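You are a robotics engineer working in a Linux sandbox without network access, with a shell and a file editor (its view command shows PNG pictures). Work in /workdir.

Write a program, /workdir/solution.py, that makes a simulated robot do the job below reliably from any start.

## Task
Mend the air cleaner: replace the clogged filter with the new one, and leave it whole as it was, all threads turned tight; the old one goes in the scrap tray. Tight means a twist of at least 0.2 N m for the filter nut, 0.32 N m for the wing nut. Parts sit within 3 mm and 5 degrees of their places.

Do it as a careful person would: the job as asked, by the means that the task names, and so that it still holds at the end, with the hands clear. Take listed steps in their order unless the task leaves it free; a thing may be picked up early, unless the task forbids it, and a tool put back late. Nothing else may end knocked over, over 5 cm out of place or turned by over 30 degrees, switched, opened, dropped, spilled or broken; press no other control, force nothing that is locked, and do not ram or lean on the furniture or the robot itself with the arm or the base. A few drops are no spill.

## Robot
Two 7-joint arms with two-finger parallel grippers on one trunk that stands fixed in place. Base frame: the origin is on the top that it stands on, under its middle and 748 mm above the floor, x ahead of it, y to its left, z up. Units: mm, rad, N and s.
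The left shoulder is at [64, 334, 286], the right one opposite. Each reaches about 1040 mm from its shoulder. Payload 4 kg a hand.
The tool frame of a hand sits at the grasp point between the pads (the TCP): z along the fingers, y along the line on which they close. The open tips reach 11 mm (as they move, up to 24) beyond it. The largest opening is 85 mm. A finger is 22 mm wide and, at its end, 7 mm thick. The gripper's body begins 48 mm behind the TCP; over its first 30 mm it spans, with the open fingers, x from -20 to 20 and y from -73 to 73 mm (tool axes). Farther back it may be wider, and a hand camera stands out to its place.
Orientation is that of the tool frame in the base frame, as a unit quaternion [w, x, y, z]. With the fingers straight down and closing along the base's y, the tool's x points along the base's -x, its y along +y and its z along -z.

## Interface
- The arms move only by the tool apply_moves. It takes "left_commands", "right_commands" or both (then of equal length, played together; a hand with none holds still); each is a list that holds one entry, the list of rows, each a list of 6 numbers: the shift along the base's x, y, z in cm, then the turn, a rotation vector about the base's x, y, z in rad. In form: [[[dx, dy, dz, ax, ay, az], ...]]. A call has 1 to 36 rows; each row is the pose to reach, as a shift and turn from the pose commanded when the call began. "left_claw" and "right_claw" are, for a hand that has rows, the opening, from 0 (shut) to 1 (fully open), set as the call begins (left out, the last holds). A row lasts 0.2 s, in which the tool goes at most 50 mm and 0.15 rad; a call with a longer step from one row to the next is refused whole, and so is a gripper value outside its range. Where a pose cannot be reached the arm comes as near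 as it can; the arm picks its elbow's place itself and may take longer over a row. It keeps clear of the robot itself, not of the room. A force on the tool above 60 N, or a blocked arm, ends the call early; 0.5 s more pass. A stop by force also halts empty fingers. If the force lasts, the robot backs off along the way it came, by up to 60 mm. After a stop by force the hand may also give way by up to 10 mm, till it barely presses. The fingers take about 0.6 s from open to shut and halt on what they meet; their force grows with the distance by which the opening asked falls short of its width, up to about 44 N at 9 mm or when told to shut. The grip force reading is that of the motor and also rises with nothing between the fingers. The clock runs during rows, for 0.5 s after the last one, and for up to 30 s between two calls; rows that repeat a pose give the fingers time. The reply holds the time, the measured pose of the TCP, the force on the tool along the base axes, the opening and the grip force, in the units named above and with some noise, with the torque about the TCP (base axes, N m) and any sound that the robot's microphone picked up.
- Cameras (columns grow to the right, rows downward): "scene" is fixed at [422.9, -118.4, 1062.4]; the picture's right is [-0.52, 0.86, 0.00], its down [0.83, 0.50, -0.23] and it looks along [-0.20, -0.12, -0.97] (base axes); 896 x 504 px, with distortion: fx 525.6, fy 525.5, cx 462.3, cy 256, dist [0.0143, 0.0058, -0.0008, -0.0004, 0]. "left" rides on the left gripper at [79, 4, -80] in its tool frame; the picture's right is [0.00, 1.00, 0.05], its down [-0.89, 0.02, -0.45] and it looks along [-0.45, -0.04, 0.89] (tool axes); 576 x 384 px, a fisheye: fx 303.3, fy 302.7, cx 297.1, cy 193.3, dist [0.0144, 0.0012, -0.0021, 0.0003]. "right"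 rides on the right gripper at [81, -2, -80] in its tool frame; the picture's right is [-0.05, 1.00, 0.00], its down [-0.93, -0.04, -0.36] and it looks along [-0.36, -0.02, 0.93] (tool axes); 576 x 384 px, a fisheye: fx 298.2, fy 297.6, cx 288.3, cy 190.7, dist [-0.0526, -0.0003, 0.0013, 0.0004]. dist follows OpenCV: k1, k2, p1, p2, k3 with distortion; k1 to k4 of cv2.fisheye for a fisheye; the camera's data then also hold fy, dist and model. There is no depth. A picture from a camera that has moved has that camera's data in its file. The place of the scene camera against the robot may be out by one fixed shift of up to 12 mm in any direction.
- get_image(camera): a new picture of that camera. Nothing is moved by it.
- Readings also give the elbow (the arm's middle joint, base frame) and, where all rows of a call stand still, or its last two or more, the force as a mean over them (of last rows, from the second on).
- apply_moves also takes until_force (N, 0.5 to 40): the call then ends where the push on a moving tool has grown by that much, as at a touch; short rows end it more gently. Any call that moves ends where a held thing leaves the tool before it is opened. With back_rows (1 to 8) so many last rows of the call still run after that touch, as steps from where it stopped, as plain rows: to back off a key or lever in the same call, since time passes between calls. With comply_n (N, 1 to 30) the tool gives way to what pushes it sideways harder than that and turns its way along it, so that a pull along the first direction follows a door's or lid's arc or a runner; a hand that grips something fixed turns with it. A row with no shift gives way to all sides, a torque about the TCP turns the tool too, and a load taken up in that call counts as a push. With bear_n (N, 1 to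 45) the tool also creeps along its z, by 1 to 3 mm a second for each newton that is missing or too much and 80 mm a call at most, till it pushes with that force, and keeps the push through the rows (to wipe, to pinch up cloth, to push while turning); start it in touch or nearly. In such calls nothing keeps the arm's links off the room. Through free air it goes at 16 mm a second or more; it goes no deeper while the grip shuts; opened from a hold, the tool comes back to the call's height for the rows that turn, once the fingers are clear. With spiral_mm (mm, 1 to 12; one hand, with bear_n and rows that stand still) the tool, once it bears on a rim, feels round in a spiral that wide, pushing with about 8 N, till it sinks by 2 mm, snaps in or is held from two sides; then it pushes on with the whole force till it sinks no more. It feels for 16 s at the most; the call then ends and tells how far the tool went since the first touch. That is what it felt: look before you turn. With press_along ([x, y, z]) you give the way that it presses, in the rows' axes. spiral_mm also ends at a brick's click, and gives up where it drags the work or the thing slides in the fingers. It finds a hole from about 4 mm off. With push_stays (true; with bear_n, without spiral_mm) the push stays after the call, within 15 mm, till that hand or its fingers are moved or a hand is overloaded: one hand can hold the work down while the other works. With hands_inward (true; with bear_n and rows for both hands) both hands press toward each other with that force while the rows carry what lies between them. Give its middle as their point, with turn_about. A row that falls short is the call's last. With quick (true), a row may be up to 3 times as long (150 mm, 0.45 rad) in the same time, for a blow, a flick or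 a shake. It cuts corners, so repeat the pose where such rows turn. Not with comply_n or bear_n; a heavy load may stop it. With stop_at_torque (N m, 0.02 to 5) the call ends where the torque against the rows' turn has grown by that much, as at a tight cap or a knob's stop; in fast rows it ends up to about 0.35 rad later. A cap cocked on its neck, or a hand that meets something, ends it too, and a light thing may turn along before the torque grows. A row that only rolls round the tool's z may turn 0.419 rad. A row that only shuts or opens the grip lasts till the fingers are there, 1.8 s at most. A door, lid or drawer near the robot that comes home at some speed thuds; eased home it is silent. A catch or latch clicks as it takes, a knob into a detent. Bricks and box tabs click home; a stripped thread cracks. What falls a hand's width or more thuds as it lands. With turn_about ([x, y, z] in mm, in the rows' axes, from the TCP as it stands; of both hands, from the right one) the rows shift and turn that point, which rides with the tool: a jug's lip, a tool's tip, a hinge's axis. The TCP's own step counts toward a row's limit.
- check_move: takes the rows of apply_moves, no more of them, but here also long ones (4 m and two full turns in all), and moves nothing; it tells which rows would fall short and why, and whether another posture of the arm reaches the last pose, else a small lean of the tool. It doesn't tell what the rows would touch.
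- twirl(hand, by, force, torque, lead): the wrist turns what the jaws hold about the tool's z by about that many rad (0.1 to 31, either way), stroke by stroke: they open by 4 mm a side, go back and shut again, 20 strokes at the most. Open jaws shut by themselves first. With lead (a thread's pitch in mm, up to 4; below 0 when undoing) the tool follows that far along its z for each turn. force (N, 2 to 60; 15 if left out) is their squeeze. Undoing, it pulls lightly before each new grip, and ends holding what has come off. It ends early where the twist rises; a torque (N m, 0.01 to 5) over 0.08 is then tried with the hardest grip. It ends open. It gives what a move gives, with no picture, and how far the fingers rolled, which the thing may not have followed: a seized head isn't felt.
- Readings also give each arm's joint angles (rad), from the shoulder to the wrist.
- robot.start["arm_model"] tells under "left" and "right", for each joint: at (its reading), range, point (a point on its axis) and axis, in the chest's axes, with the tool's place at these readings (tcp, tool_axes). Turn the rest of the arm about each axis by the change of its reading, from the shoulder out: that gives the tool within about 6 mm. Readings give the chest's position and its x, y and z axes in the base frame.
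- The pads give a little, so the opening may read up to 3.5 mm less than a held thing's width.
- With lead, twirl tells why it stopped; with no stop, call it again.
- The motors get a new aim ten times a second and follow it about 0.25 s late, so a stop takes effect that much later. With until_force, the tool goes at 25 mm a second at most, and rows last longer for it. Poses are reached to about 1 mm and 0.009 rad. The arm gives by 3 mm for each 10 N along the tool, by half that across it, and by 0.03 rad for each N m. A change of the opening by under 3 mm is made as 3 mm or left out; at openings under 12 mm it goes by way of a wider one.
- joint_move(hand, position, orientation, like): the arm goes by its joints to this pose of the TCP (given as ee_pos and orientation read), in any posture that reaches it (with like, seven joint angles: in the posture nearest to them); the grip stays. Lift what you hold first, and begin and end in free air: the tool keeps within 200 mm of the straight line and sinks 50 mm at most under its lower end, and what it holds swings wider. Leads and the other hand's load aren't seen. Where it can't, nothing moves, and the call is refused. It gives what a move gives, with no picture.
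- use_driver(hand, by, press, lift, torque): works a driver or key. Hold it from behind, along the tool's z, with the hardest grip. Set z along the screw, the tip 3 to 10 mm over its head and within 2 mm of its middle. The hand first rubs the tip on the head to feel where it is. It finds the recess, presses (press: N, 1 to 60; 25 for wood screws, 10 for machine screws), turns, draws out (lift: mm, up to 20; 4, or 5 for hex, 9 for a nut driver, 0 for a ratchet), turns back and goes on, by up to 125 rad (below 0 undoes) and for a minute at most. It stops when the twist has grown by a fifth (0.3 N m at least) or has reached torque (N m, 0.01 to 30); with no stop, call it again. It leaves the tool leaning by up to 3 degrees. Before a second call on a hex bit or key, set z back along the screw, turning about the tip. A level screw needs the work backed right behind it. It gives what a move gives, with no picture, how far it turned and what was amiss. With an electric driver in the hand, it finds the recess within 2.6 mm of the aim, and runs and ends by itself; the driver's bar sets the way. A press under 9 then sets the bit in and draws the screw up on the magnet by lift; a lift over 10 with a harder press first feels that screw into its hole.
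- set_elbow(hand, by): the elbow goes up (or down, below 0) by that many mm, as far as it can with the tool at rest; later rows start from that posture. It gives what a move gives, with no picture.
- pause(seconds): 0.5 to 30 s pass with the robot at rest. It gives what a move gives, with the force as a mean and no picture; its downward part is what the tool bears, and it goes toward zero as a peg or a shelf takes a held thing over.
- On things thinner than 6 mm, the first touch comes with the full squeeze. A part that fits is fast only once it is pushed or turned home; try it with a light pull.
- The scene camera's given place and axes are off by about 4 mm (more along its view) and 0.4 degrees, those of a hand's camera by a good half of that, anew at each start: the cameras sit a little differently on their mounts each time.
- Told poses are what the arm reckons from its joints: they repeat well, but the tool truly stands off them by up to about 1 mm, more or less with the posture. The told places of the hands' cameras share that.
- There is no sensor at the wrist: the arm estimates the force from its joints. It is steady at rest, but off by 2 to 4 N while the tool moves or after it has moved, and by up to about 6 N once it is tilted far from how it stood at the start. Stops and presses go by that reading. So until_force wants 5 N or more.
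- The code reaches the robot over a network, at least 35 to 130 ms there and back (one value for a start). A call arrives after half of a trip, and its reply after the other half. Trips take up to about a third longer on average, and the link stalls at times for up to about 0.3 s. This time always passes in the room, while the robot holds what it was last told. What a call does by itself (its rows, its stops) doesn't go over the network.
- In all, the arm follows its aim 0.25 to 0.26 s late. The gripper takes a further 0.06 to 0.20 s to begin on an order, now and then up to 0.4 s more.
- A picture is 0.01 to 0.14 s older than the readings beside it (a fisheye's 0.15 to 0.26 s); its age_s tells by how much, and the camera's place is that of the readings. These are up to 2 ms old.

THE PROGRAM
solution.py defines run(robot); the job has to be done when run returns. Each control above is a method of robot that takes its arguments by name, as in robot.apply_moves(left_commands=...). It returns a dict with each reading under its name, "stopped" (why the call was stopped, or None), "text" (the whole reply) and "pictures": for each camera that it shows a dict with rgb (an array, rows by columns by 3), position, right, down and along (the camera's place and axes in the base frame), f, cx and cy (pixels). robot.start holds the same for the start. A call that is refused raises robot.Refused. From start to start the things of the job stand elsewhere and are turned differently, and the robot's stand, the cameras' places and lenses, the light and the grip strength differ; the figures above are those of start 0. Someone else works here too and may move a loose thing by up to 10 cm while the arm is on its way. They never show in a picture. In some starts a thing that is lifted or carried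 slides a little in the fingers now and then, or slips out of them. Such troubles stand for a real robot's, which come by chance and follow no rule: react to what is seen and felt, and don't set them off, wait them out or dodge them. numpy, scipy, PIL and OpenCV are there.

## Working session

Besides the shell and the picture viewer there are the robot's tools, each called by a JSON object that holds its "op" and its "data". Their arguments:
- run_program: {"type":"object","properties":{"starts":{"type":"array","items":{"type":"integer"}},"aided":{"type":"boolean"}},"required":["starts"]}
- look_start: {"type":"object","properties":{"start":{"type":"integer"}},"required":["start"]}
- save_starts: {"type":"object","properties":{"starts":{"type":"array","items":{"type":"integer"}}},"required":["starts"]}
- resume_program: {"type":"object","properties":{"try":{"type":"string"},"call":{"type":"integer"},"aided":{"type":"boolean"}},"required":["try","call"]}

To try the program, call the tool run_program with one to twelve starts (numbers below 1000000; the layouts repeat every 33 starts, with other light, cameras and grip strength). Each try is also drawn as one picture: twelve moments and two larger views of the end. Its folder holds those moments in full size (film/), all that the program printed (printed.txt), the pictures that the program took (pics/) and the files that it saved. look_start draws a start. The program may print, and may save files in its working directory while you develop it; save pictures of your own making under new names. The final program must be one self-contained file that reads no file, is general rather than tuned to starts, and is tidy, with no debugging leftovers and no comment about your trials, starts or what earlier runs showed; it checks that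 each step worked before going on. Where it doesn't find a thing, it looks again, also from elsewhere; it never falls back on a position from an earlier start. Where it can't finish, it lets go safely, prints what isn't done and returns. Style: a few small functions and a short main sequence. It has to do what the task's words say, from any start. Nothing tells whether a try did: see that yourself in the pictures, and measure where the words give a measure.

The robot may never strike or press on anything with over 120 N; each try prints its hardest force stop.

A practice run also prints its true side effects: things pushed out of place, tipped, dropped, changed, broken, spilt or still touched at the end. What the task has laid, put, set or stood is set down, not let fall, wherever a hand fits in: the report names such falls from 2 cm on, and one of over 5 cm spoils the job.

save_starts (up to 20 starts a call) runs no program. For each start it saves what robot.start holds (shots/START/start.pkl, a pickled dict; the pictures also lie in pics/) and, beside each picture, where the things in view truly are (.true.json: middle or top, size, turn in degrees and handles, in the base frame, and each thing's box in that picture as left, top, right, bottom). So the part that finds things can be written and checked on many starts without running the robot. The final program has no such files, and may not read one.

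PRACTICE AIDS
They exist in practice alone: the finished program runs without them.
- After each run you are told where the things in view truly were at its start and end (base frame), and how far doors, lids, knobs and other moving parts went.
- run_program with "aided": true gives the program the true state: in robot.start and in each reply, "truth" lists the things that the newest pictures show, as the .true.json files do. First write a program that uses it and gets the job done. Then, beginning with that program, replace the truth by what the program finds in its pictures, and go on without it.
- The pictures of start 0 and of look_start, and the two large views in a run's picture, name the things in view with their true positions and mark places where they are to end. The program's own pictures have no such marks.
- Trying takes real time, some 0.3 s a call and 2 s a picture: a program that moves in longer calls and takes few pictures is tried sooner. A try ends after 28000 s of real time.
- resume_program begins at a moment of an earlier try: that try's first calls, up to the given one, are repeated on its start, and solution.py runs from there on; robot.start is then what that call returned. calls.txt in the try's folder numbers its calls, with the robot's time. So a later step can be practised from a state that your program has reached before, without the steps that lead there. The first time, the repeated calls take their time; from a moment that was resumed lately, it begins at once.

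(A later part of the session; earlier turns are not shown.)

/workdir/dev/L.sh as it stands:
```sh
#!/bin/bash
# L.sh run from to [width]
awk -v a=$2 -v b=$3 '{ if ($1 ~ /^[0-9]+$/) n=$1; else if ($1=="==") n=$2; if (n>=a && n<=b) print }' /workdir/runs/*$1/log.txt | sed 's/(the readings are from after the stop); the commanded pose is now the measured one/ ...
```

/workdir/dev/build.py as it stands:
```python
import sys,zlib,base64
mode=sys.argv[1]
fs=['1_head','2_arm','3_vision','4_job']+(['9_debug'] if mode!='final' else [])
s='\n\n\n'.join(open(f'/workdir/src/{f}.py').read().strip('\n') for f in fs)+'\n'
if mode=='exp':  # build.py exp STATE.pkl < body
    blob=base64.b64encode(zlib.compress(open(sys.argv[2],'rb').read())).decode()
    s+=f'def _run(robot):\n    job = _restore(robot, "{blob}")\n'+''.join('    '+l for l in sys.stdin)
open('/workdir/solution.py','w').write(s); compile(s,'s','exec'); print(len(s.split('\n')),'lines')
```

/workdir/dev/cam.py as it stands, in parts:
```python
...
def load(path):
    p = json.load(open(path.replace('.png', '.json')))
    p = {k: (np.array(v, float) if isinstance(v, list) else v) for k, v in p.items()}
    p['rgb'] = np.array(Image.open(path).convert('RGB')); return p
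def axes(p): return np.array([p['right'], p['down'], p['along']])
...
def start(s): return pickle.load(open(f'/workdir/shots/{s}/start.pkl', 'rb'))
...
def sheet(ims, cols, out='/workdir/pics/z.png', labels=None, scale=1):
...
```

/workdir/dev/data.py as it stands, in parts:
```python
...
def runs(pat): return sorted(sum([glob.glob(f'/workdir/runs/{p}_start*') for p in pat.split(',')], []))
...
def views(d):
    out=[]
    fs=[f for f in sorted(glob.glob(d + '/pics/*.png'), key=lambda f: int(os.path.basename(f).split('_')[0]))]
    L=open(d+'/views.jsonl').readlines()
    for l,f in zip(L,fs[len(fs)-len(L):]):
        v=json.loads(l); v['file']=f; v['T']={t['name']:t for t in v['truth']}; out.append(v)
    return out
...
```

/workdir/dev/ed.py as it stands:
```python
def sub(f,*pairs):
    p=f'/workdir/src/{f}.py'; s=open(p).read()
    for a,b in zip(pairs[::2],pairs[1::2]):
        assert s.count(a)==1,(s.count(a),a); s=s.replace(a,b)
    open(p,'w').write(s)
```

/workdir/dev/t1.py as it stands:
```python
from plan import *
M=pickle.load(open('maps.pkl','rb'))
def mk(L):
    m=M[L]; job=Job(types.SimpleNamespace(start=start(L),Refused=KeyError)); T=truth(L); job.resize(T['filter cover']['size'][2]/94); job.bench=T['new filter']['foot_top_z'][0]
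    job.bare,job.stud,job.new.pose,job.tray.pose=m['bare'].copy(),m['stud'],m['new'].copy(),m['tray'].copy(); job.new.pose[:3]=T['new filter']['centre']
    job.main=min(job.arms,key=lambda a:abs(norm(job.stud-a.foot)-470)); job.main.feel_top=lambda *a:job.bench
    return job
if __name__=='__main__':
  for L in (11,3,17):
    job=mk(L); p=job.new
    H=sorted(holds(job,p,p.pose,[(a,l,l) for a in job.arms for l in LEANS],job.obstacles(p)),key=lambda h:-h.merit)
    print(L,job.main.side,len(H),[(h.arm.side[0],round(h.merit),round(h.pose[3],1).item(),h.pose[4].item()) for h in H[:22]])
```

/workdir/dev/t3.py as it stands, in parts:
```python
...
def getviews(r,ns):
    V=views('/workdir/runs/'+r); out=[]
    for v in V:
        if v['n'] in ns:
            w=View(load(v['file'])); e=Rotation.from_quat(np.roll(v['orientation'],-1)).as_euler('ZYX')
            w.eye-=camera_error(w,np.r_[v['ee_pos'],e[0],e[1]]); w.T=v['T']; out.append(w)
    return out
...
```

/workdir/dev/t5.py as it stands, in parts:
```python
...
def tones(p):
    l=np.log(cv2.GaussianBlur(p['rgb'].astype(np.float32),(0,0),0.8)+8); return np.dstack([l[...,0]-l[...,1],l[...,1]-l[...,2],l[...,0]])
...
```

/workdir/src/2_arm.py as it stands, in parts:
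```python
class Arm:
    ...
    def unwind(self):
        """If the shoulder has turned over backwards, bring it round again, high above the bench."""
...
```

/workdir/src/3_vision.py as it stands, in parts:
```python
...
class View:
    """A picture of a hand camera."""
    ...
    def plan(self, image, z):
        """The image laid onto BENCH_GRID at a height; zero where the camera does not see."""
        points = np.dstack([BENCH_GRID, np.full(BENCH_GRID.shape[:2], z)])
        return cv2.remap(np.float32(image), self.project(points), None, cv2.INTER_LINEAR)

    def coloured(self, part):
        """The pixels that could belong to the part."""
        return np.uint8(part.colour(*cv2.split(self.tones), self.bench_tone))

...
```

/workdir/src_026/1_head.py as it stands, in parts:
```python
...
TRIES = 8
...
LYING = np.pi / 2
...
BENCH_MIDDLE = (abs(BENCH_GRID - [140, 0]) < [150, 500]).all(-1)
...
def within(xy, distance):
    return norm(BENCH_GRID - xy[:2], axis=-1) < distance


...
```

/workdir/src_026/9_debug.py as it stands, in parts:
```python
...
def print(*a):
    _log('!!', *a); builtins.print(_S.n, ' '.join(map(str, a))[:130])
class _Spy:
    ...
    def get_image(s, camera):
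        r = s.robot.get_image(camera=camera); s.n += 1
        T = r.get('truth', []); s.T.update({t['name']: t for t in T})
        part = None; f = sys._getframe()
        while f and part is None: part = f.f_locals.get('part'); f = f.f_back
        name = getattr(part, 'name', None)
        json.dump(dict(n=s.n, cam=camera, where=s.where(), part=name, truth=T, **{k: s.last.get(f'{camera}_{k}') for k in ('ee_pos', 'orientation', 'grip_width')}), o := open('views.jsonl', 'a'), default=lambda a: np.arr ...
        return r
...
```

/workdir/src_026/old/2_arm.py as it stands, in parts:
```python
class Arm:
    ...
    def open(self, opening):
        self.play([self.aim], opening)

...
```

```bash
cd /workdir && dev/L.sh 029_start170 420 700 210 | grep -v -e 'overlook' -e '/align' -e 'look p=' -e release -e screw_down -e park/ -e feel_top -e check | cut -c1-150 | head -64; grep 'FIT wing' runs/029_start170/log.txt | tail -8
```

```text
== 429 lay filter cover bench=-0.5 scale=1.000 stud=140.9 216.8 -1.97 1.17
431 962 r lay/topple/travel p=353.5 -222.5 141.6 y=0.35 l=0.60 F=2 1 1 Tz=0.13 w=85.1 q=-0.2 0.9 -0.9 1.6 0.4 1.5 -0.5
434 967 r lay/topple/touch p=353.4 -222.6 97.3 y=0.35 l=0.60 F=2 -0 -0 Tz=-0.05 w=71.0
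435 968 r lay/topple/grasp p=353.4 -222.7 97.2 y=0.35 l=0.60 F=2 -0 -0 Tz=0.01 w=46.1
437 977 r stow/set_down/travel p=280.6 120.5 198.6 y=1.77 l=-0.92 F=-1 1 -1 Tz=-0.09 w=46.1 q=-0.1 0.9 -1.3 2.1 0.9 0.1 0.2
438 981 r stow/set_down/travel p=220.3 400.6 94.0 y=1.77 l=-0.92 F=2 1 -2 Tz=0.21 w=46.1 q=0.8 1.1 -0.7 1.5 0.7 -0.1 0.1
439 984 r stow/set_down/touch p=220.4 400.6 50.2 y=1.77 l=-0.93 F=2 1 0 Tz=0.16 w=46.1 TOUCH
443 FIT filter cover x1 0.69/1.00 at 206 448 41 yaw=283 tilt=90 1s | err=-1.4 -1.2 0.5 yaw=12.0 tilt=90
== 443 put_on filter cover bench=-0.5 scale=1.000 stud=140.9 216.8 -1.97 1.17
445 994 r pick/approach/travel p=215.5 402.8 115.1 y=1.79 l=-0.40 F=2 0 -0 Tz=0.18 w=85.1 q=1.1 1.1 -0.6 1.0 0.4 0.9 0.3
447 FIT filter cover x1 0.69/1.13 at 206 448 41 yaw=281 tilt=90 0s | err=-1.2 -1.2 0.5 yaw=12.0 tilt=90
450 1002 r put_on/pick/touch p=214.3 402.8 50.8 y=1.76 l=-0.40 F=2 0 -1 Tz=0.13 w=71.0
451 1003 r put_on/pick/grasp p=214.1 402.8 50.7 y=1.76 l=-0.40 F=1 0 -1 Tz=0.14 w=45.4
453 1012 r stow/set_down/travel p=266.8 -178.2 89.2 y=-1.26 l=-0.40 F=2 -2 0 Tz=-0.05 w=45.4 q=1.4 0.5 0.6 2.3 0.1 0.7 -2.2
454 1013 r stow/set_down/travel p=272.9 -254.8 76.3 y=-1.66 l=-0.40 F=3 -2 -1 Tz=-0.23 w=45.4 q=1.2 0.5 0.6 2.3 -0.0 0.6 -2.2
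455 1015 r stow/set_down/touch p=273.7 -254.0 50.0 y=-1.66 l=-0.40 F=1 -2 -0 Tz=0.04 w=45.4 TOUCH
459 FIT filter cover x1 0.68/1.08 at 286 -302 41 yaw=87 tilt=90 0s | err=0.1 1.6 0.5 yaw=175.0 tilt=90
461 1027 r pick/approach/travel p=289.0 -254.1 115.6 y=1.51 l=0.60 F=3 -3 -0 Tz=-0.30 w=85.1 q=1.3 0.6 0.7 2.2 0.1 0.9 0.8
463 FIT filter cover x1 0.63/0.90 at 285 -303 41 yaw=86 tilt=90 1s | err=-0.6 1.1 0.5 yaw=175.0 tilt=90
466 1034 r put_on/pick/touch p=288.4 -254.5 51.8 y=1.50 l=0.60 F=2 -4 1 Tz=-0.14 w=71.0
467 1036 r put_on/pick/grasp p=288.8 -254.0 51.9 y=1.50 l=0.60 F=2 -3 0 Tz=-0.13 w=45.4
475 1047 r stow/set_down/travel p=338.9 -217.9 132.5 y=-0.85 l=-0.92 F=-1 -4 -2 Tz=0.38 w=45.4 q=0.9 0.7 -0.4 2.3 1.1 1.3 -3.1
476 1050 r stow/set_down/touch p=339.9 -218.9 98.3 y=-0.85 l=-0.92 F=1 -4 -1 Tz=0.10 w=45.4 TOUCH
480 FIT filter cover x1 0.67/1.18 at 345 -223 47 yaw=0 tilt=0 1s | err=-0.4 1.0 0.6 yaw=94.0 tilt=0
482 1060 r pick/approach/travel p=344.7 -222.7 142.4 y=0.36 F=3 -1 -3 Tz=0.11 w=84.8 q=0.5 0.2 0.2 2.2 -0.1 0.7 0.1
484 FIT filter cover x1 0.64/1.14 at 344 -224 47 yaw=0 tilt=0 1s | err=-0.6 0.4 0.6 yaw=94.0 tilt=0
487 1066 r put_on/pick/touch p=344.0 -222.9 98.3 y=0.35 F=2 -2 2 Tz=0.04 w=70.7
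488 1067 r put_on/pick/grasp p=344.0 -222.8 98.2 y=0.35 F=2 -3 0 Tz=0.02 w=45.4
490 1074 r put_on/lower_onto_stud/travel p=140.7 216.9 261.8 y=-0.40 F=3 -0 -0 Tz=0.09 w=45.4 q=1.5 0.6 0.2 1.1 -0.1 1.4 -1.7
493 1083 r put_on/lower_onto_stud/touch p=141.0 217.4 145.7 y=-0.40 F=3 -2 0 Tz=0.15 w=45.4 TOUCH
== 500 lay wing nut bench=-0.5 scale=1.000 stud=140.9 216.8 -1.97 1.17
504 1107 l lay/topple/travel p=316.4 83.4 243.0 y=-1.53 F=-1 -1 -0 Tz=0.15 w=85.1 q=0.5 0.2 -0.3 1.9 0.1 1.1 0.7
505 1110 l lay/topple/travel p=343.5 -57.9 69.6 y=-2.17 F=0 -0 3 Tz=0.10 w=85.1 q=0.7 0.7 -0.3 1.7 0.3 0.8 0.9
508 1115 l lay/topple/touch p=343.0 -59.0 25.1 y=-2.17 F=-1 -1 -0 Tz=0.01 w=70.4
509 1117 l lay/topple/grasp p=342.9 -58.8 25.0 y=-2.17 F=-1 -1 -0 Tz=0.02 w=44.2
511 1122 l stow/set_down/travel p=224.4 44.2 51.4 y=-0.84 F=-1 -1 -0 Tz=0.17 w=44.2 q=1.1 0.5 0.0 2.2 -0.1 0.4 -0.2
512 1125 l stow/set_down/touch p=224.8 45.3 25.5 y=-0.84 F=-0 0 1 Tz=0.22 w=44.2 TOUCH
516 FIT wing nut x1 0.65/0.83 at 226 45 10 yaw=131 tilt=0 0s | err=0.8 0.9 0.5 yaw=41.0 tilt=0
518 1133 l lay/topple/travel p=231.4 37.9 81.6 y=-0.85 l=0.60 F=1 0 -0 Tz=-0.12 w=84.8 q=1.0 0.8 0.1 1.6 -0.1 1.3 -0.0
521 1138 l lay/topple/touch p=231.8 36.9 26.0 y=-0.86 l=0.60 F=1 0 0 Tz=0.13 w=70.1
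522 1140 l lay/topple/grasp p=231.8 36.9 26.0 y=-0.86 l=0.60 F=1 0 0 Tz=0.14 w=44.2
525 1148 l stow/set_down/travel p=330.9 469.2 271.4 y=0.46 F=-0 -1 -0 Tz=-0.05 w=44.2 q=0.2 0.0 0.7 2.0 -0.0 1.2 0.0
526 1156 l stow/set_down/travel p=180.4 695.7 51.1 y=-0.39 l=-0.92 F=-1 -2 -1 Tz=0.33 w=44.2 q=-2.2 1.1 -0.6 1.8 -0.3 0.9 2.4
527 1158 l stow/set_down/touch p=180.4 695.9 21.5 y=-0.39 l=-0.92 F=-2 -2 1 Tz=0.33 w=44.2 TOUCH
531 FIT wing nut x1 0.67/1.01 at 195 688 8 yaw=159 tilt=90 0s | err=0.4 -0.2 0.3 yaw=68.0 tilt=90
== 531 put_on wing nut bench=-0.5 scale=1.000 stud=140.9 216.8 -1.97 1.17
533 1170 l pick/approach/travel p=186.5 690.4 166.5 y=2.77 l=0.60 F=-1 -2 0 Tz=0.27 w=84.8 q=-1.5 0.5 0.2 1.9 -0.7 1.2 -0.7
534 1172 l pick/approach/travel p=186.8 690.7 68.4 y=2.77 l=0.60 F=-2 -2 -0 Tz=0.29 w=84.8 q=-1.5 0.7 0.2 1.9 -0.8 1.0 -0.5
536 FIT wing nut x1 0.67/1.16 at 196 687 8 yaw=162 tilt=90 1s | err=0.7 -0.6 0.3 yaw=68.0 tilt=90
539 1178 l put_on/pick/touch p=186.3 690.5 24.6 y=2.82 l=0.60 F=-2 -4 2 Tz=0.43 w=70.1
540 1180 l put_on/pick/grasp p=186.2 690.3 24.5 y=2.82 l=0.60 F=-2 -1 -1 Tz=0.24 w=45.1
544 1189 l stow/set_down/travel p=359.1 387.3 276.4 y=0.43 F=-0 0 -0 Tz=-0.11 w=45.1 q=-0.5 0.0 -0.3 1.9 0.0 1.2 -0.2
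545 1197 l stow/set_down/travel p=327.5 -194.4 64.9 y=-1.11 l=-0.04 F=-0 0 -1 Tz=-0.14 w=45.1 q=0.8 1.0 -0.7 1.3 0.7 1.0 -0.4
546 1200 l stow/set_down/travel p=328.7 -194.1 62.8 y=-1.50 l=-0.92 F=1 -2 -1 Tz=-0.04 w=45.1 q=1.0 0.9 0.2 2.1 0.8 -0.9 -0.3
547 1203 l stow/set_down/touch p=328.5 -194.7 20.6 y=-1.51 l=-0.92 F=1 -2 1 Tz=-0.07 w=45.1 TOUCH
551 FIT wing nut x1 0.78/1.08 at 330 -209 10 yaw=79 tilt=0 0s | err=0.4 2.4 0.5 yaw=170.0 tilt=0
556 1218 r approach/travel/unwind p=199.5 -699.7 399.7 y=-1.20 F=0 -2 -1 Tz=0.08 w=13.4
557 joint_move {'hand': 'right', 'position': [258.91518984661263, -580.6646110807947, 380.0], 'orientation': [5.5136483084885744e-17, 0.90044710235267
559 1231 r pick/approach/travel p=331.2 -208.9 69.9 y=-0.19 F=1 -0 -2 Tz=0.03 w=85.1 q=0.2 0.5 -0.3 2.3 0.3 0.4 -0.9
561 FIT wing nut x1 0.00/0.00 at 330 -209 10 yaw=79 tilt=0 0s | err=0.4 2.4 0.5 yaw=170.0 tilt=0
569 FIT wing nut x2 0.47/0.71 at 332 -209 10 yaw=80 tilt=180 6s | err=1.9 2.4 0.5 yaw=170.0 tilt=0
571 1248 r pick/approach/travel p=333.7 -199.6 69.8 y=1.39 l=0.60 F=3 -1 -2 Tz=-0.23 w=85.1 q=0.4 0.8 -0.6 1.9 0.7 1.2 -0.0
573 FIT wing nut x1 0.67/1.19 at 330 -210 10 yaw=83 tilt=0 1s | err=0.4 1.2 0.5 yaw=170.0 tilt=0
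575 1255 r pick/approach/travel p=330.9 -210.0 70.2 y=-0.12 F=1 -1 -1 Tz=0.10 w=85.1 q=0.2 0.5 -0.3 2.3 0.4 0.4 -0.9
1029 FIT wing nut x1 0.65/1.22 at 330 -210 10 yaw=81 tilt=0 1s | err=0.4 0.5 0.5 yaw=170.0 tilt=0
1033 FIT wing nut x1 0.00/0.00 at 330 -210 10 yaw=81 tilt=0 0s | err=0.4 0.5 0.5 yaw=170.0 tilt=0
1041 FIT wing nut x2 0.48/0.73 at 331 -209 10 yaw=79 tilt=180 6s | err=1.2 2.2 0.5 yaw=170.0 tilt=0
1049 FIT wing nut x2 0.54/0.70 at 329 -208 10 yaw=79 tilt=0 6s | err=-0.6 2.6 0.5 yaw=170.0 tilt=0
1057 FIT wing nut x2 0.47/0.76 at 331 -209 10 yaw=81 tilt=180 7s | err=1.4 2.0 0.5 yaw=170.0 tilt=0
1065 FIT wing nut x2 0.54/0.86 at 331 -207 10 yaw=92 tilt=180 8s | err=0.9 3.8 0.5 yaw=170.0 tilt=0
1069 FIT wing nut x1 0.65/1.21 at 331 -210 10 yaw=76 tilt=0 1s | err=0.6 0.6 0.5 yaw=170.0 tilt=0
1073 FIT wing nut x1 0.54/0.65 at 330 -210 10 yaw=81 tilt=0 0s | err=-0.4 1.4 0.5 yaw=170.0 tilt=0
```

```bash
cd /workdir/dev && cat > t18.py <<'E'
from t3 import *
job=mk(5); ims=[]
for w in getviews('029_start170',(561,573,1073)):
    print(w.bench_tone, np.median(w.tones[100,::20],0)); ims+=[w.picture['rgb'], w.coloured(job.wing_nut)*255]
sheet(ims,2,scale=.8)
E
python t18.py
```

```text
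[0.22 0.18 4.34] [0.22 0.17 5.05]
[0.21 0.17 5.05] [0.23 0.18 4.98]
[0.22 0.18 4.69] [0.22 0.17 5.05]
```

View /workdir/pics/z.png

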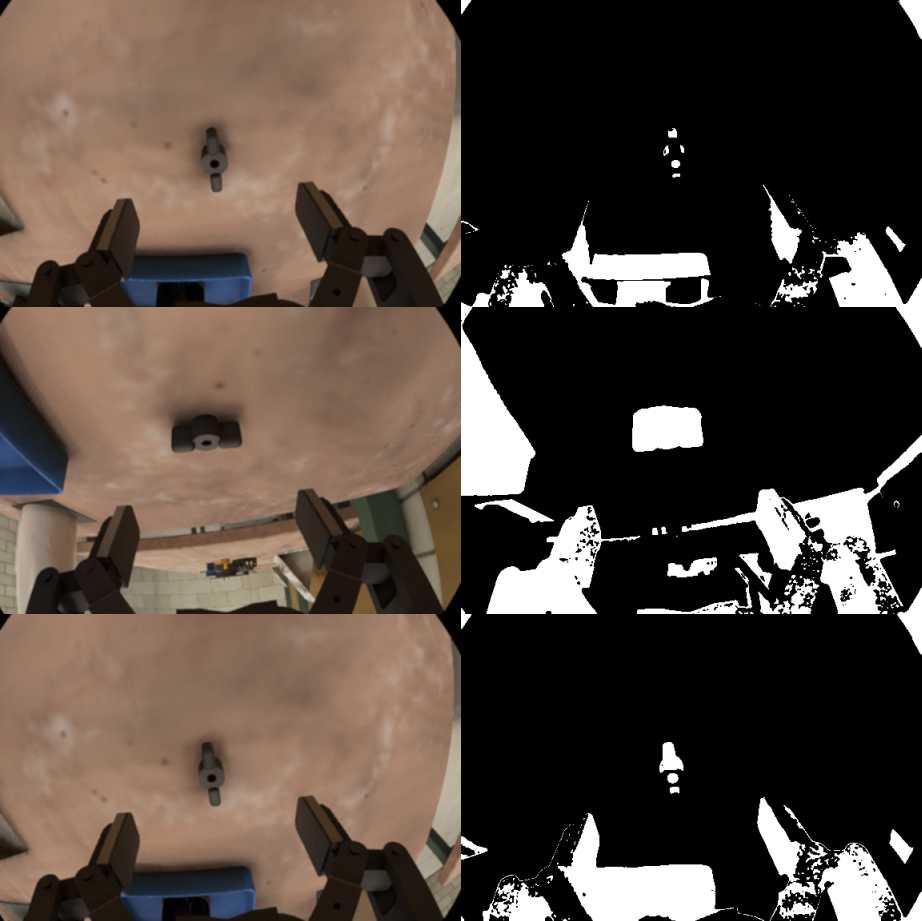

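```bash
cd /workdir/dev && cat > t19.py <<'E'
from t3 import *
from multiprocessing import Pool
def one(d):
    out=[]; first={}
    for v in views(d):
        w=View(load(v['file']))
        if 'survey' in v['where']: first[v['cam']]=w.bench_tone
        t=v['T'].get(v['part'])
        if 'closely' not in v['where'] or not t or norm(np.array(t['centre'][:2])-v['ee_pos'][:2])>50: continue
        P=w.plan(w.tones,0); c=np.array(t['centre']); r=t['size'][0]/2*1.6
        tray=v['part']=='clogged filter'
        ring=P[within(c,r+(130 if tray else 45))&~within(c,r+(70 if tray else 15))]; ring=ring[(ring[:,:2].sum(1)>.15)&(ring[:,2]>4.3)]
        if len(ring)<20: continue
        ref=np.median(ring,0); cen=w.eye-w.axes[2]*w.eye[2]/w.axes[2][2]; m=P[within(cen,.8*w.eye[2])]; top=w.tones[40:240:8,60:520:8].reshape(-1,3)
        out.append([w.bench_tone-ref, first[v['cam']]-ref, np.median(m[m[:,:2].sum(1)>.15],0)-ref, np.median(top[top[:,:2].sum(1)>.15],0)-ref])
    return out
with Pool(4) as P: R=np.array(sum(P.map(one,runs('018,024,026')),[]))
print(len(R))
for k,n in enumerate(['now','survey','cone','top']):
    print(n); print(np.percentile(R[:,k],[0,1,5,50,95,99,100],axis=0).T)
E
python t19.py
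```

```text
312
now
[[-0.09 -0.07 -0.03 -0.01  0.01  0.03  0.08]
 [-0.17 -0.08 -0.05 -0.01  0.01  0.01  0.06]
 [-1.1  -0.78 -0.37 -0.07  0.05  0.11  0.13]]
survey
[[-0.05 -0.03 -0.02 -0.    0.01  0.05  0.1 ]
 [-0.04 -0.03 -0.02 -0.    0.01  0.02  0.07]
 [-0.27 -0.25 -0.19 -0.01  0.15  0.23  0.3 ]]
cone
[[-0.05 -0.02 -0.01 -0.    0.01  0.05  0.09]
 [-0.11 -0.02 -0.01 -0.    0.01  0.01  0.06]
 [-0.31 -0.16 -0.09 -0.02  0.04  0.08  0.12]]
top
[[-0.02 -0.01 -0.01 -0.    0.01  0.05  0.08]
 [-0.06 -0.02 -0.01 -0.    0.01  0.01  0.05]
 [-0.21 -0.16 -0.1  -0.02  0.08  0.12  0.14]]
```

```bash
cd /workdir/dev && cat > t20.py <<'E'
from t3 import *
from multiprocessing import Pool
def one(d):
    out=[]; first={}
    for v in views(d):
        w=View(load(v['file']))
        if 'survey' in v['where']: first.setdefault(v['cam'],w.bench_tone)
        top=w.tones[40:240:8,60:520:8].reshape(-1,3); f=first[v['cam']]; al=w.tones[:240:8,::8].reshape(-1,3)
        like=al[norm((al-f)/[.1,.16,.6],axis=1)<1]
        out.append((v['where'].split('/')[-2],[w.bench_tone-f, np.median(top[top[:,:2].sum(1)>.15],0)-f, np.median(like,0)-f]))
    return out
with Pool(4) as P: R=sum(P.map(one,runs('018,024,026')),[])
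for wh in {r[0] for r in R}:
    X=np.array([r[1] for r in R if r[0]==wh]); print(wh,len(X))
    for k,n in enumerate(['now','top','like']): print('  ',n,*np.percentile(X[:,k],[0,2,50,98,100],axis=0).T)
E
python t20.py
```

```text
survey 120
   now [-0.   -0.    0.    0.01  0.01] [-0.01 -0.    0.    0.01  0.01] [-0.21 -0.18  0.    0.1   0.11]
   top [-0.21 -0.02 -0.    0.    0.01] [-0.18 -0.02  0.    0.01  0.01] [-0.14 -0.12  0.05  0.14  0.19]
   like [-0.01 -0.01 -0.    0.01  0.01] [-0.   -0.    0.    0.02  0.03] [-0.14 -0.11  0.06  0.16  0.18]
look_closely 356
   now [-0.13 -0.11 -0.    0.02  0.02] [-0.2  -0.17 -0.01  0.01  0.02] [-1.2  -0.65 -0.1   0.18  0.28]
   top [-0.02 -0.01  0.    0.05  0.26] [-0.05 -0.04  0.    0.02  0.03] [-0.33 -0.3  -0.04  0.17  0.23]
   like [-0.01 -0.01  0.    0.02  0.03] [-0.02 -0.02  0.    0.02  0.03] [-0.26 -0.22 -0.02  0.19  0.22]
overlook 224
   now [-0.03 -0.01 -0.    0.01  0.02] [-0.04 -0.02  0.    0.01  0.01] [-0.3  -0.22 -0.05  0.18  0.22]
   top [-0.01 -0.01  0.    0.01  0.02] [-0.01 -0.01  0.    0.01  0.02] [-0.24 -0.18 -0.01  0.2   0.22]
   like [-0.01 -0.01  0.    0.01  0.02] [-0.01 -0.01  0.01  0.02  0.02] [-0.21 -0.17 -0.01  0.2   0.22]
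look_at_wings 58
   now [-0.14 -0.13  0.    0.02  0.02] [-0.22 -0.21  0.    0.01  0.01] [-0.46 -0.39 -0.05  0.21  0.23]
   top [-0.   -0.    0.01  0.01  0.02] [-0.01 -0.01 -0.    0.01  0.02] [-0.34 -0.24 -0.06  0.21  0.24]
   like [-0.01 -0.    0.    0.01  0.01] [-0.01 -0.01  0.    0.02  0.02] [-0.27 -0.17 -0.02  0.21  0.24]
look_at_stud 66
   now [-0.01 -0.    0.    0.01  0.01] [-0.02 -0.01 -0.    0.01  0.01] [-0.23 -0.21 -0.    0.19  0.2 ]
   top [-0.   -0.    0.    0.01  0.02] [-0.01 -0.01  0.    0.01  0.01] [-0.21 -0.2  -0.    0.2   0.21]
   like [-0.   -0.    0.    0.01  0.01] [-0.   -0.    0.01  0.01  0.02] [-0.19 -0.16  0.01  0.22  0.23]
```

```bash
cd /workdir/dev && python - <<'E'
from ed import sub
sub('3_vision',
'''    """A picture of a hand camera."""

    def __init__(self, picture):
''','''    """A picture of a hand camera. The first one, taken from high up, tells the bench's tone for the later ones."""

    def __init__(self, picture, bench_tone=None):
''',
'''        middle = self.plan(self.tones, 0)[BENCH_MIDDLE]
        self.bench_tone = np.median(np.r_[middle[middle[:, :2].sum(1) > 0.15], self.tones[100, ::20]], 0)
        self.fields = {}
''','''        if bench_tone is None:
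            middle = self.plan(self.tones, 0)[BENCH_MIDDLE]
            samples = np.r_[middle[middle[:, :2].sum(1) > 0.15], middle[::100]]
        else:
            above_fingers = self.tones[:240:8, ::8]
            samples = np.r_[above_fingers[resembles(above_fingers, bench_tone)], [bench_tone]]
        self.bench_tone = np.median(samples, 0)
        self.fields = {}
''',
'''class View:
''','''def resembles(tones, tone):
    return norm((tones - tone) / [0.1, 0.16, 0.6], axis=-1) < 1


class View:
''',
'''        alike = norm((tones - self.bench_tone) / [0.1, 0.16, 0.6], axis=-1) < 1
        smooth = norm(np.gradient(tones[..., 2] - tones[..., :2].sum(-1)), axis=0) < 0.12
        alike = ndimage.binary_opening(ndimage.median_filter(alike, 5) & smooth, iterations=2)
        patches = ndimage.label(alike)[0]
        alike &= np.bincount(patches[BENCH_MIDDLE], minlength=patches.max() + 1)[patches] > 200
        stains = ndimage.label(~alike)[0]
        return alike | (np.bincount(stains.ravel())[stains] < 70)
''','''        smooth = norm(np.gradient(tones[..., 2] - tones[..., :2].sum(-1)), axis=0) < 0.12
        bare = ndimage.median_filter(resembles(tones, self.bench_tone), 5) & smooth
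        patches = ndimage.label(ndimage.binary_opening(bare, iterations=2))[0]
        bare = (patches > 0) & (np.bincount(patches[BENCH_MIDDLE], minlength=patches.max() + 1)[patches] > 200)
        stains = ndimage.label(~bare)[0]
        return bare | (np.bincount(stains.ravel())[stains] < 70)
''',
'''        allowance = {0: 0, LYING: -0.02, np.pi: 0.09}[poses[0, 4]]  # the edges of an underside are faint
''','''        allowance = {0: 0, LYING: -0.02, np.pi: part.faint - 0.02}[poses[0, 4]]
''',
'''    def __init__(self, name, colour, solids, waist=0, seat=0, tight=0):
        self.name, self.colour, self.tight, self.winged = name, colour, tight, len(solids) > 1
''','''    def __init__(self, name, colour, solids, waist=0, seat=0, tight=0, faint=0):
        self.name, self.colour, self.tight, self.winged = name, colour, tight, len(solids) > 1
        self.faint = faint  # the share of its edges that hardly show when it is upside down
''')
sub('4_job','seat=108, tight=0.2)','seat=108, tight=0.2, faint=0.12)')
sub('2_arm',
"""        view = View(self.robot.get_image(camera=self.side)['pictures'][self.side])
""","""        view = View(self.robot.get_image(camera=self.side)['pictures'][self.side], self.bench_tone)
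        if self.bench_tone is None:
            self.bench_tone = view.bench_tone
""",
"""        self.load = None         # the part""","""        self.bench_tone = None   # as this hand's camera shows it
        self.load = None         # the part""")
E
python - <<'E'
import pickle,numpy as np
s=pickle.load(open('/workdir/shots/5/start.pkl','rb')); m=s['arm_model']['left']
for k in m: print(k,np.round(m[k],2).tolist())
E
```

```text
at [-1.72, -0.16, -1.08, 1.63, -0.14, 1.58, -2.5]
range [[-3.05, 3.05], [-2.2, 2.2], [-3.05, 3.05], [0.03, 2.53], [-3.05, 3.05], [-2.04, 2.04], [-3.05, 3.05]]
point [[60.0, 330.0, -128.3], [54.7, 329.2, 0.0], [53.1, 295.8, 207.8], [61.6, 258.2, 414.8], [232.7, 377.5, 416.3], [317.8, 440.5, 417.6], [318.1, 440.1, 250.1]]
axis [[0.0, 0.0, -1.0], [-0.99, -0.14, 0.0], [0.02, -0.15, 0.99], [-0.59, 0.79, 0.14], [0.8, 0.6, 0.01], [-0.6, 0.8, -0.0], [0.0, -0.0, -1.0]]Traceback (most recent call last):
  File "<stdin>", line 3, in <module>
    return _wrapfunc(a, 'round', decimals=decimals, out=out)
    return _wrapit(obj, method, *args, **kwds)
    result = getattr(arr, method)(*args, **kwds)
numpy._core._exceptions._UFuncOutputCastingError: Cannot cast ufunc 'multiply' output from dtype('float64') to dtype('bool') with casting rule 'same_kind'
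```

```bash
cd /workdir/dev && python - <<'E'
from ed import sub
sub('4_job',
"for paths in [low] if arm.load else [high, low]:","for paths in (low, high) if arm.load else (high, low):",
"""    if not arm.load:
        arm.unwind()""","""    if job.failures or not arm.load:
        arm.unwind()""",
"elif part and job.failures < TRIES - 2:","elif part and job.failures not in (TRIES // 2, TRIES - 1):")
sub('1_head',"TRIES = 8","TRIES = 12")
sub('9_debug',
"main=job.main and job.arms.index(job.main),","main=job.main and job.arms.index(job.main), tones=[a.bench_tone for a in job.arms],",
"    for a, (e, a.parked) in","    for a, a.bench_tone in zip(job.arms, state.get('tones', [])): pass\n    for a, (e, a.parked) in")
E
cd .. && python dev/build.py debug
```

```text
1177 lines
```

{"op": "run_program", "data": {"starts": [220,221,201,228,198,225,199,200,202,204,208,212], "aided": true}}

```text
start 220: the program ran to its end; ended at 950 s after 450 calls; force stops 0; side effects: none; picture: runs/030_start220/film.png
truly, at the start (base frame, mm): new filter middle [99.0, 94.0, 26.0], turned -2.0 degrees; filter cover middle [56.0, -129.0, 87.0], turned -88.0 degrees; wing nut middle [56.0, -129.0, 140.0], turned -88.0 degrees; cleaner scrap top [221.0, -405.0, 1.0], turned -57.0 degrees; leaflet middle [345.0, -46.0, 139.0], turned -86.0 degrees; scrap tray middle [221.0, -405.0, 14.0], turned -57.0 degrees
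truly, at the end (base frame, mm): filter cover middle [57.0, -130.0, 87.0], turned -89.0 degrees; wing nut middle [56.0, -129.0, 140.0], turned -26.0 degrees; clogged filter middle [218.0, -401.0, 30.0], turned -174.0 degrees; cleaner scrap top [221.0, -405.0, 1.0], turned -57.0 degrees
END cpu 28

start 221: the program ran to its end; ended at 1546 s after 763 calls; force stops 0; side effects: none; picture: runs/030_start221/film.png
truly, at the start (base frame, mm): new filter middle [78.0, 553.0, 27.0], turned -137.0 degrees; filter cover middle [96.0, 189.0, 94.0], turned -85.0 degrees; wing nut middle [96.0, 189.0, 152.0], turned -85.0 degrees; cleaner scrap top [254.0, -70.0, 1.0], turned -65.0 degrees; leaflet middle [371.0, 324.0, 130.0], turned -68.0 degrees; scrap tray middle [254.0, -70.0, 15.0], turned -65.0 degrees
truly, at the end (base frame, mm): new filter middle [96.0, 190.0, 76.0], turned -44.0 degrees; filter cover middle [96.0, 190.0, 94.0], turned -85.0 degrees; filter nut middle [96.0, 189.0, 115.0], turned 174.0 degrees; wing nut middle [96.0, 189.0, 152.0], turned 1.0 degrees; clogged filter middle [253.0, -70.0, 31.0], turned -3.0 degrees; cleaner scrap top [254.0, -70.0, 1.0], turned -65.0 degrees
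382 put_on: the filter nut could not be picked up
507 put_on: the filter nut could not be picked up
END cpu 60

start 201: the program ran to its end; ended at 890 s after 440 calls; force stops 0; side effects: none; picture: runs/030_start201/film.png
truly, at the start (base frame, mm): new filter middle [91.0, 215.0, 25.0], turned 140.0 degrees; filter cover middle [113.0, 84.0, 95.0], turned -86.0 degrees; wing nut middle [113.0, 84.0, 156.0], turned -86.0 degrees; cleaner scrap top [199.0, -166.0, -4.0], turned -77.0 degrees; leaflet middle [429.0, 115.0, 131.0], turned -88.0 degrees
truly, at the end (base frame, mm): new filter middle [113.0, 83.0, 76.0], turned 170.0 degrees; filter cover middle [113.0, 83.0, 95.0], turned -87.0 degrees; filter nut middle [113.0, 84.0, 117.0], turned 50.0 degrees; wing nut middle [113.0, 84.0, 156.0], turned -76.0 degrees; clogged filter middle [201.0, -163.0, 28.0], turned -123.0 degrees; cleaner scrap top [199.0, -167.0, -4.0], turned -77.0 degrees
END cpu 25

start 228: the program ran to its end; ended at 915 s after 428 calls; force stops 0; side effects: none; picture: runs/030_start228/film.png
truly, at the start (base frame, mm): new filter middle [80.0, 150.0, 21.0], turned 84.0 degrees; filter cover middle [155.0, -66.0, 84.0], turned -85.0 degrees; wing nut middle [155.0, -66.0, 140.0], turned -85.0 degrees; cleaner scrap top [239.0, -375.0, -5.0], turned -132.0 degrees; leaflet middle [470.0, -79.0, 134.0], turned -101.0 degrees
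truly, at the end (base frame, mm): filter cover middle [155.0, -67.0, 84.0], turned -86.0 degrees; wing nut middle [155.0, -66.0, 140.0], turned 2.0 degrees; clogged filter middle [237.0, -377.0, 25.0], turned -5.0 degrees; cleaner scrap top [239.0, -375.0, -5.0], turned -132.0 degrees
END cpu 25

start 198: the program ran to its end; ended at 314 s after 188 calls; force stops 0; side effects: none; picture: runs/030_start198/film.png
truly, at the start (base frame, mm): new filter middle [157.0, -571.0, 23.0], turned 0.0 degrees; filter cover middle [83.0, -187.0, 90.0], turned 83.0 degrees; wing nut middle [83.0, -187.0, 151.0], turned -115.0 degrees; cleaner scrap top [175.0, 66.0, -4.0], turned 66.0 degrees
truly, at the end (base frame, mm): new filter middle [157.0, -571.0, 23.0], turned 0.0 degrees; filter cover middle [83.0, -187.0, 90.0], turned 83.0 degrees; wing nut middle [83.0, -187.0, 151.0], turned -70.0 degrees; cleaner scrap top [175.0, 66.0, -4.0], turned 66.0 degrees
58 put_aside: the left arm stopped: out of reach
71 put_aside: the left arm stopped: out of reach
84 put_aside: the left arm stopped: out of reach
92 put_aside: the left arm stopped: out of reach
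105 put_aside: the left arm stopped: out of reach
118 put_aside: the left arm stopped: out of reach
131 put_aside: the left arm stopped: out of reach
144 put_aside: the left arm stopped: out of reach
152 put_aside: the left arm stopped: out of reach
165 put_aside: the left arm stopped: out of reach
178 put_aside: the left arm stopped: out of reach
186 put_aside: the left arm stopped: out of reach
188 Not done: put aside the wing nut
188 Not done: put aside the filter cover
188 Not done: put aside the filter nut
188 Not done: scrap the clogged filter
188 Not done: put on the new filter
188 Not done: put on the filter nut
188 Not done: put on the filter cover
188 Not done: put on the wing nut
END cpu 26

start 225: the program ran to its end; ended at 907 s after 484 calls; force stops 0; side effects: none; picture: runs/030_start225/film.png
truly, at the start (base frame, mm): new filter middle [185.0, 484.0, 29.0], turned -9.0 degrees; filter cover middle [72.0, 172.0, 92.0], turned -89.0 degrees; wing nut middle [72.0, 172.0, 148.0], turned -60.0 degrees; cleaner scrap top [12.0, -152.0, 3.0], turned -73.0 degrees; leaflet middle [333.0, 177.0, 130.0], turned -92.0 degrees
truly, at the end (base frame, mm): new filter middle [72.0, 172.0, 75.0], turned -180.0 degrees; filter cover middle [73.0, 172.0, 92.0], turned -89.0 degrees; filter nut middle [72.0, 172.0, 112.0], turned -56.0 degrees; wing nut middle [72.0, 172.0, 147.0], turned -45.0 degrees; clogged filter middle [12.0, -151.0, 32.0], turned -78.0 degrees; cleaner scrap top [12.0, -152.0, 3.0], turned -73.0 degrees
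40 measure_cleaner: the right arm stopped: out of reach
END cpu 31

start 199: the program ran to its end; ended at 841 s after 453 calls; force stops 0; side effects: none; picture: runs/030_start199/film.png
truly, at the start (base frame, mm): new filter middle [97.0, 201.0, 23.0], turned -169.0 degrees; filter cover middle [137.0, -159.0, 84.0], turned -90.0 degrees; wing nut middle [137.0, -159.0, 138.0], turned -163.0 degrees; cleaner scrap top [304.0, -396.0, -1.0], turned -90.0 degrees; leaflet middle [476.0, -56.0, 135.0], turned -81.0 degrees; scrap tray middle [304.0, -396.0, 11.0], turned -90.0 degrees
truly, at the end (base frame, mm): filter cover middle [138.0, -159.0, 84.0], turned -90.0 degrees; wing nut middle [137.0, -159.0, 137.0], turned 1.0 degrees; clogged filter middle [305.0, -394.0, 27.0], turned -116.0 degrees; cleaner scrap top [304.0, -396.0, -1.0], turned -90.0 degrees
263 put_on: the fingers did not get the filter nut
END cpu 26

start 200: the program ran to its end; ended at 495 s after 558 calls; force stops 0; side effects: none; picture: runs/030_start200/film.png
truly, at the start (base frame, mm): new filter middle [289.0, 252.0, 27.0], turned -98.0 degrees; filter cover middle [151.0, -49.0, 89.0], turned -95.0 degrees; wing nut middle [151.0, -49.0, 145.0], turned -162.0 degrees; cleaner scrap top [205.0, -298.0, 2.0], turned -77.0 degrees; leaflet middle [465.0, -35.0, 137.0], turned -82.0 degrees; scrap tray middle [205.0, -298.0, 15.0], turned -77.0 degrees
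truly, at the end (base frame, mm): new filter middle [285.0, 61.0, 27.0], turned 147.0 degrees; filter cover middle [300.0, -151.0, 43.0], turned -82.0 degrees; filter nut middle [360.0, 330.0, 6.0], turned 157.0 degrees; wing nut middle [285.0, -46.0, 8.0], turned -125.0 degrees; clogged filter middle [203.0, -300.0, 31.0], turned -94.0 degrees; cleaner scrap top [205.0, -299.0, 2.0], turned -77.0 degrees
233 put_on: the left arm stopped: out of reach
263 put_on: the left arm has no way to where it has to go
293 put_on: the left arm has no way to where it has to go
323 put_on: the left arm has no way to where it has to go
353 put_on: the left arm has no way to where it has to go
383 put_on: the left arm has no way to where it has to go
413 put_on: the left arm has no way to where it has to go
443 put_on: the left arm has no way to where it has to go
473 put_on: the left arm has no way to where it has to go
503 put_on: the left arm has no way to where it has to go
533 put_on: the left arm has no way to where it has to go
556 put_on: the left arm stopped: out of reach
558 Not done: put on the new filter
558 Not done: put on the filter nut
558 Not done: put on the filter cover
558 Not done: put on the wing nut
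END cpu 28

start 202: the program ran to its end; ended at 980 s after 454 calls; force stops 0; side effects: none; picture: runs/030_start202/film.png
truly, at the start (base frame, mm): new filter middle [248.0, 140.0, 27.0], turned -179.0 degrees; filter cover middle [133.0, 164.0, 90.0], turned -88.0 degrees; wing nut middle [133.0, 164.0, 145.0], turned -86.0 degrees; cleaner scrap top [107.0, -168.0, 3.0], turned -89.0 degrees; leaflet middle [469.0, 123.0, 123.0], turned -76.0 degrees
truly, at the end (base frame, mm): new filter middle [133.0, 164.0, 73.0], turned -144.0 degrees; filter cover middle [133.0, 165.0, 90.0], turned -151.0 degrees; wing nut middle [133.0, 164.0, 144.0], turned -67.0 degrees; clogged filter middle [103.0, -167.0, 32.0], turned -119.0 degrees; cleaner scrap top [107.0, -168.0, 3.0], turned -89.0 degrees
END cpu 30

start 204: the program ran to its end; ended at 862 s after 415 calls; force stops 0; side effects: none; picture: runs/030_start204/film.png
truly, at the start (base frame, mm): new filter middle [244.0, 138.0, 25.0], turned -133.0 degrees; filter cover middle [138.0, -96.0, 94.0], turned -84.0 degrees; wing nut middle [138.0, -96.0, 155.0], turned -84.0 degrees; cleaner scrap top [301.0, -349.0, -4.0], turned -59.0 degrees; leaflet middle [512.0, -82.0, 131.0], turned -85.0 degrees
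truly, at the end (base frame, mm): filter cover middle [139.0, -96.0, 94.0], turned -85.0 degrees; wing nut middle [138.0, -96.0, 155.0], turned -115.0 degrees; clogged filter middle [300.0, -350.0, 28.0], turned -75.0 degrees; cleaner scrap top [301.0, -350.0, -4.0], turned -59.0 degrees
END cpu 27

start 208: the program ran to its end; ended at 837 s after 407 calls; force stops 0; side effects: none; picture: runs/030_start208/film.png
truly, at the start (base frame, mm): new filter middle [258.0, 236.0, 24.0], turned -46.0 degrees; filter cover middle [149.0, 67.0, 86.0], turned -84.0 degrees; wing nut middle [149.0, 67.0, 141.0], turned 79.0 degrees; cleaner scrap top [282.0, -182.0, -1.0], turned -57.0 degrees; leaflet middle [454.0, 193.0, 134.0], turned -102.0 degrees; scrap tray middle [282.0, -182.0, 12.0], turned -57.0 degrees
truly, at the end (base frame, mm): new filter middle [150.0, 68.0, 70.0], turned -40.0 degrees; filter cover middle [148.0, 67.0, 86.0], turned -86.0 degrees; filter nut middle [149.0, 67.0, 106.0], turned 42.0 degrees; wing nut middle [149.0, 67.0, 140.0], turned -19.0 degrees; clogged filter middle [281.0, -182.0, 28.0], turned -38.0 degrees; cleaner scrap top [282.0, -182.0, -1.0], turned -57.0 degrees
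END cpu 24

start 212: the program ran to its end; ended at 1001 s after 496 calls; force stops 0; side effects: none; picture: runs/030_start212/film.png
truly, at the start (base frame, mm): new filter middle [200.0, 264.0, 25.0], turned -14.0 degrees; filter cover middle [146.0, 132.0, 88.0], turned -86.0 degrees; wing nut middle [146.0, 132.0, 144.0], turned -86.0 degrees; cleaner scrap top [172.0, -117.0, -1.0], turned -58.0 degrees; leaflet middle [435.0, 158.0, 128.0], turned -96.0 degrees; scrap tray middle [172.0, -117.0, 12.0], turned -58.0 degrees
truly, at the end (base frame, mm): new filter middle [146.0, 133.0, 72.0], turned -11.0 degrees; filter cover middle [146.0, 132.0, 88.0], turned -86.0 degrees; filter nut middle [146.0, 132.0, 109.0], turned 95.0 degrees; wing nut middle [146.0, 132.0, 144.0], turned -66.0 degrees; clogged filter middle [171.0, -117.0, 28.0], turned -142.0 degrees
END cpu 27
```

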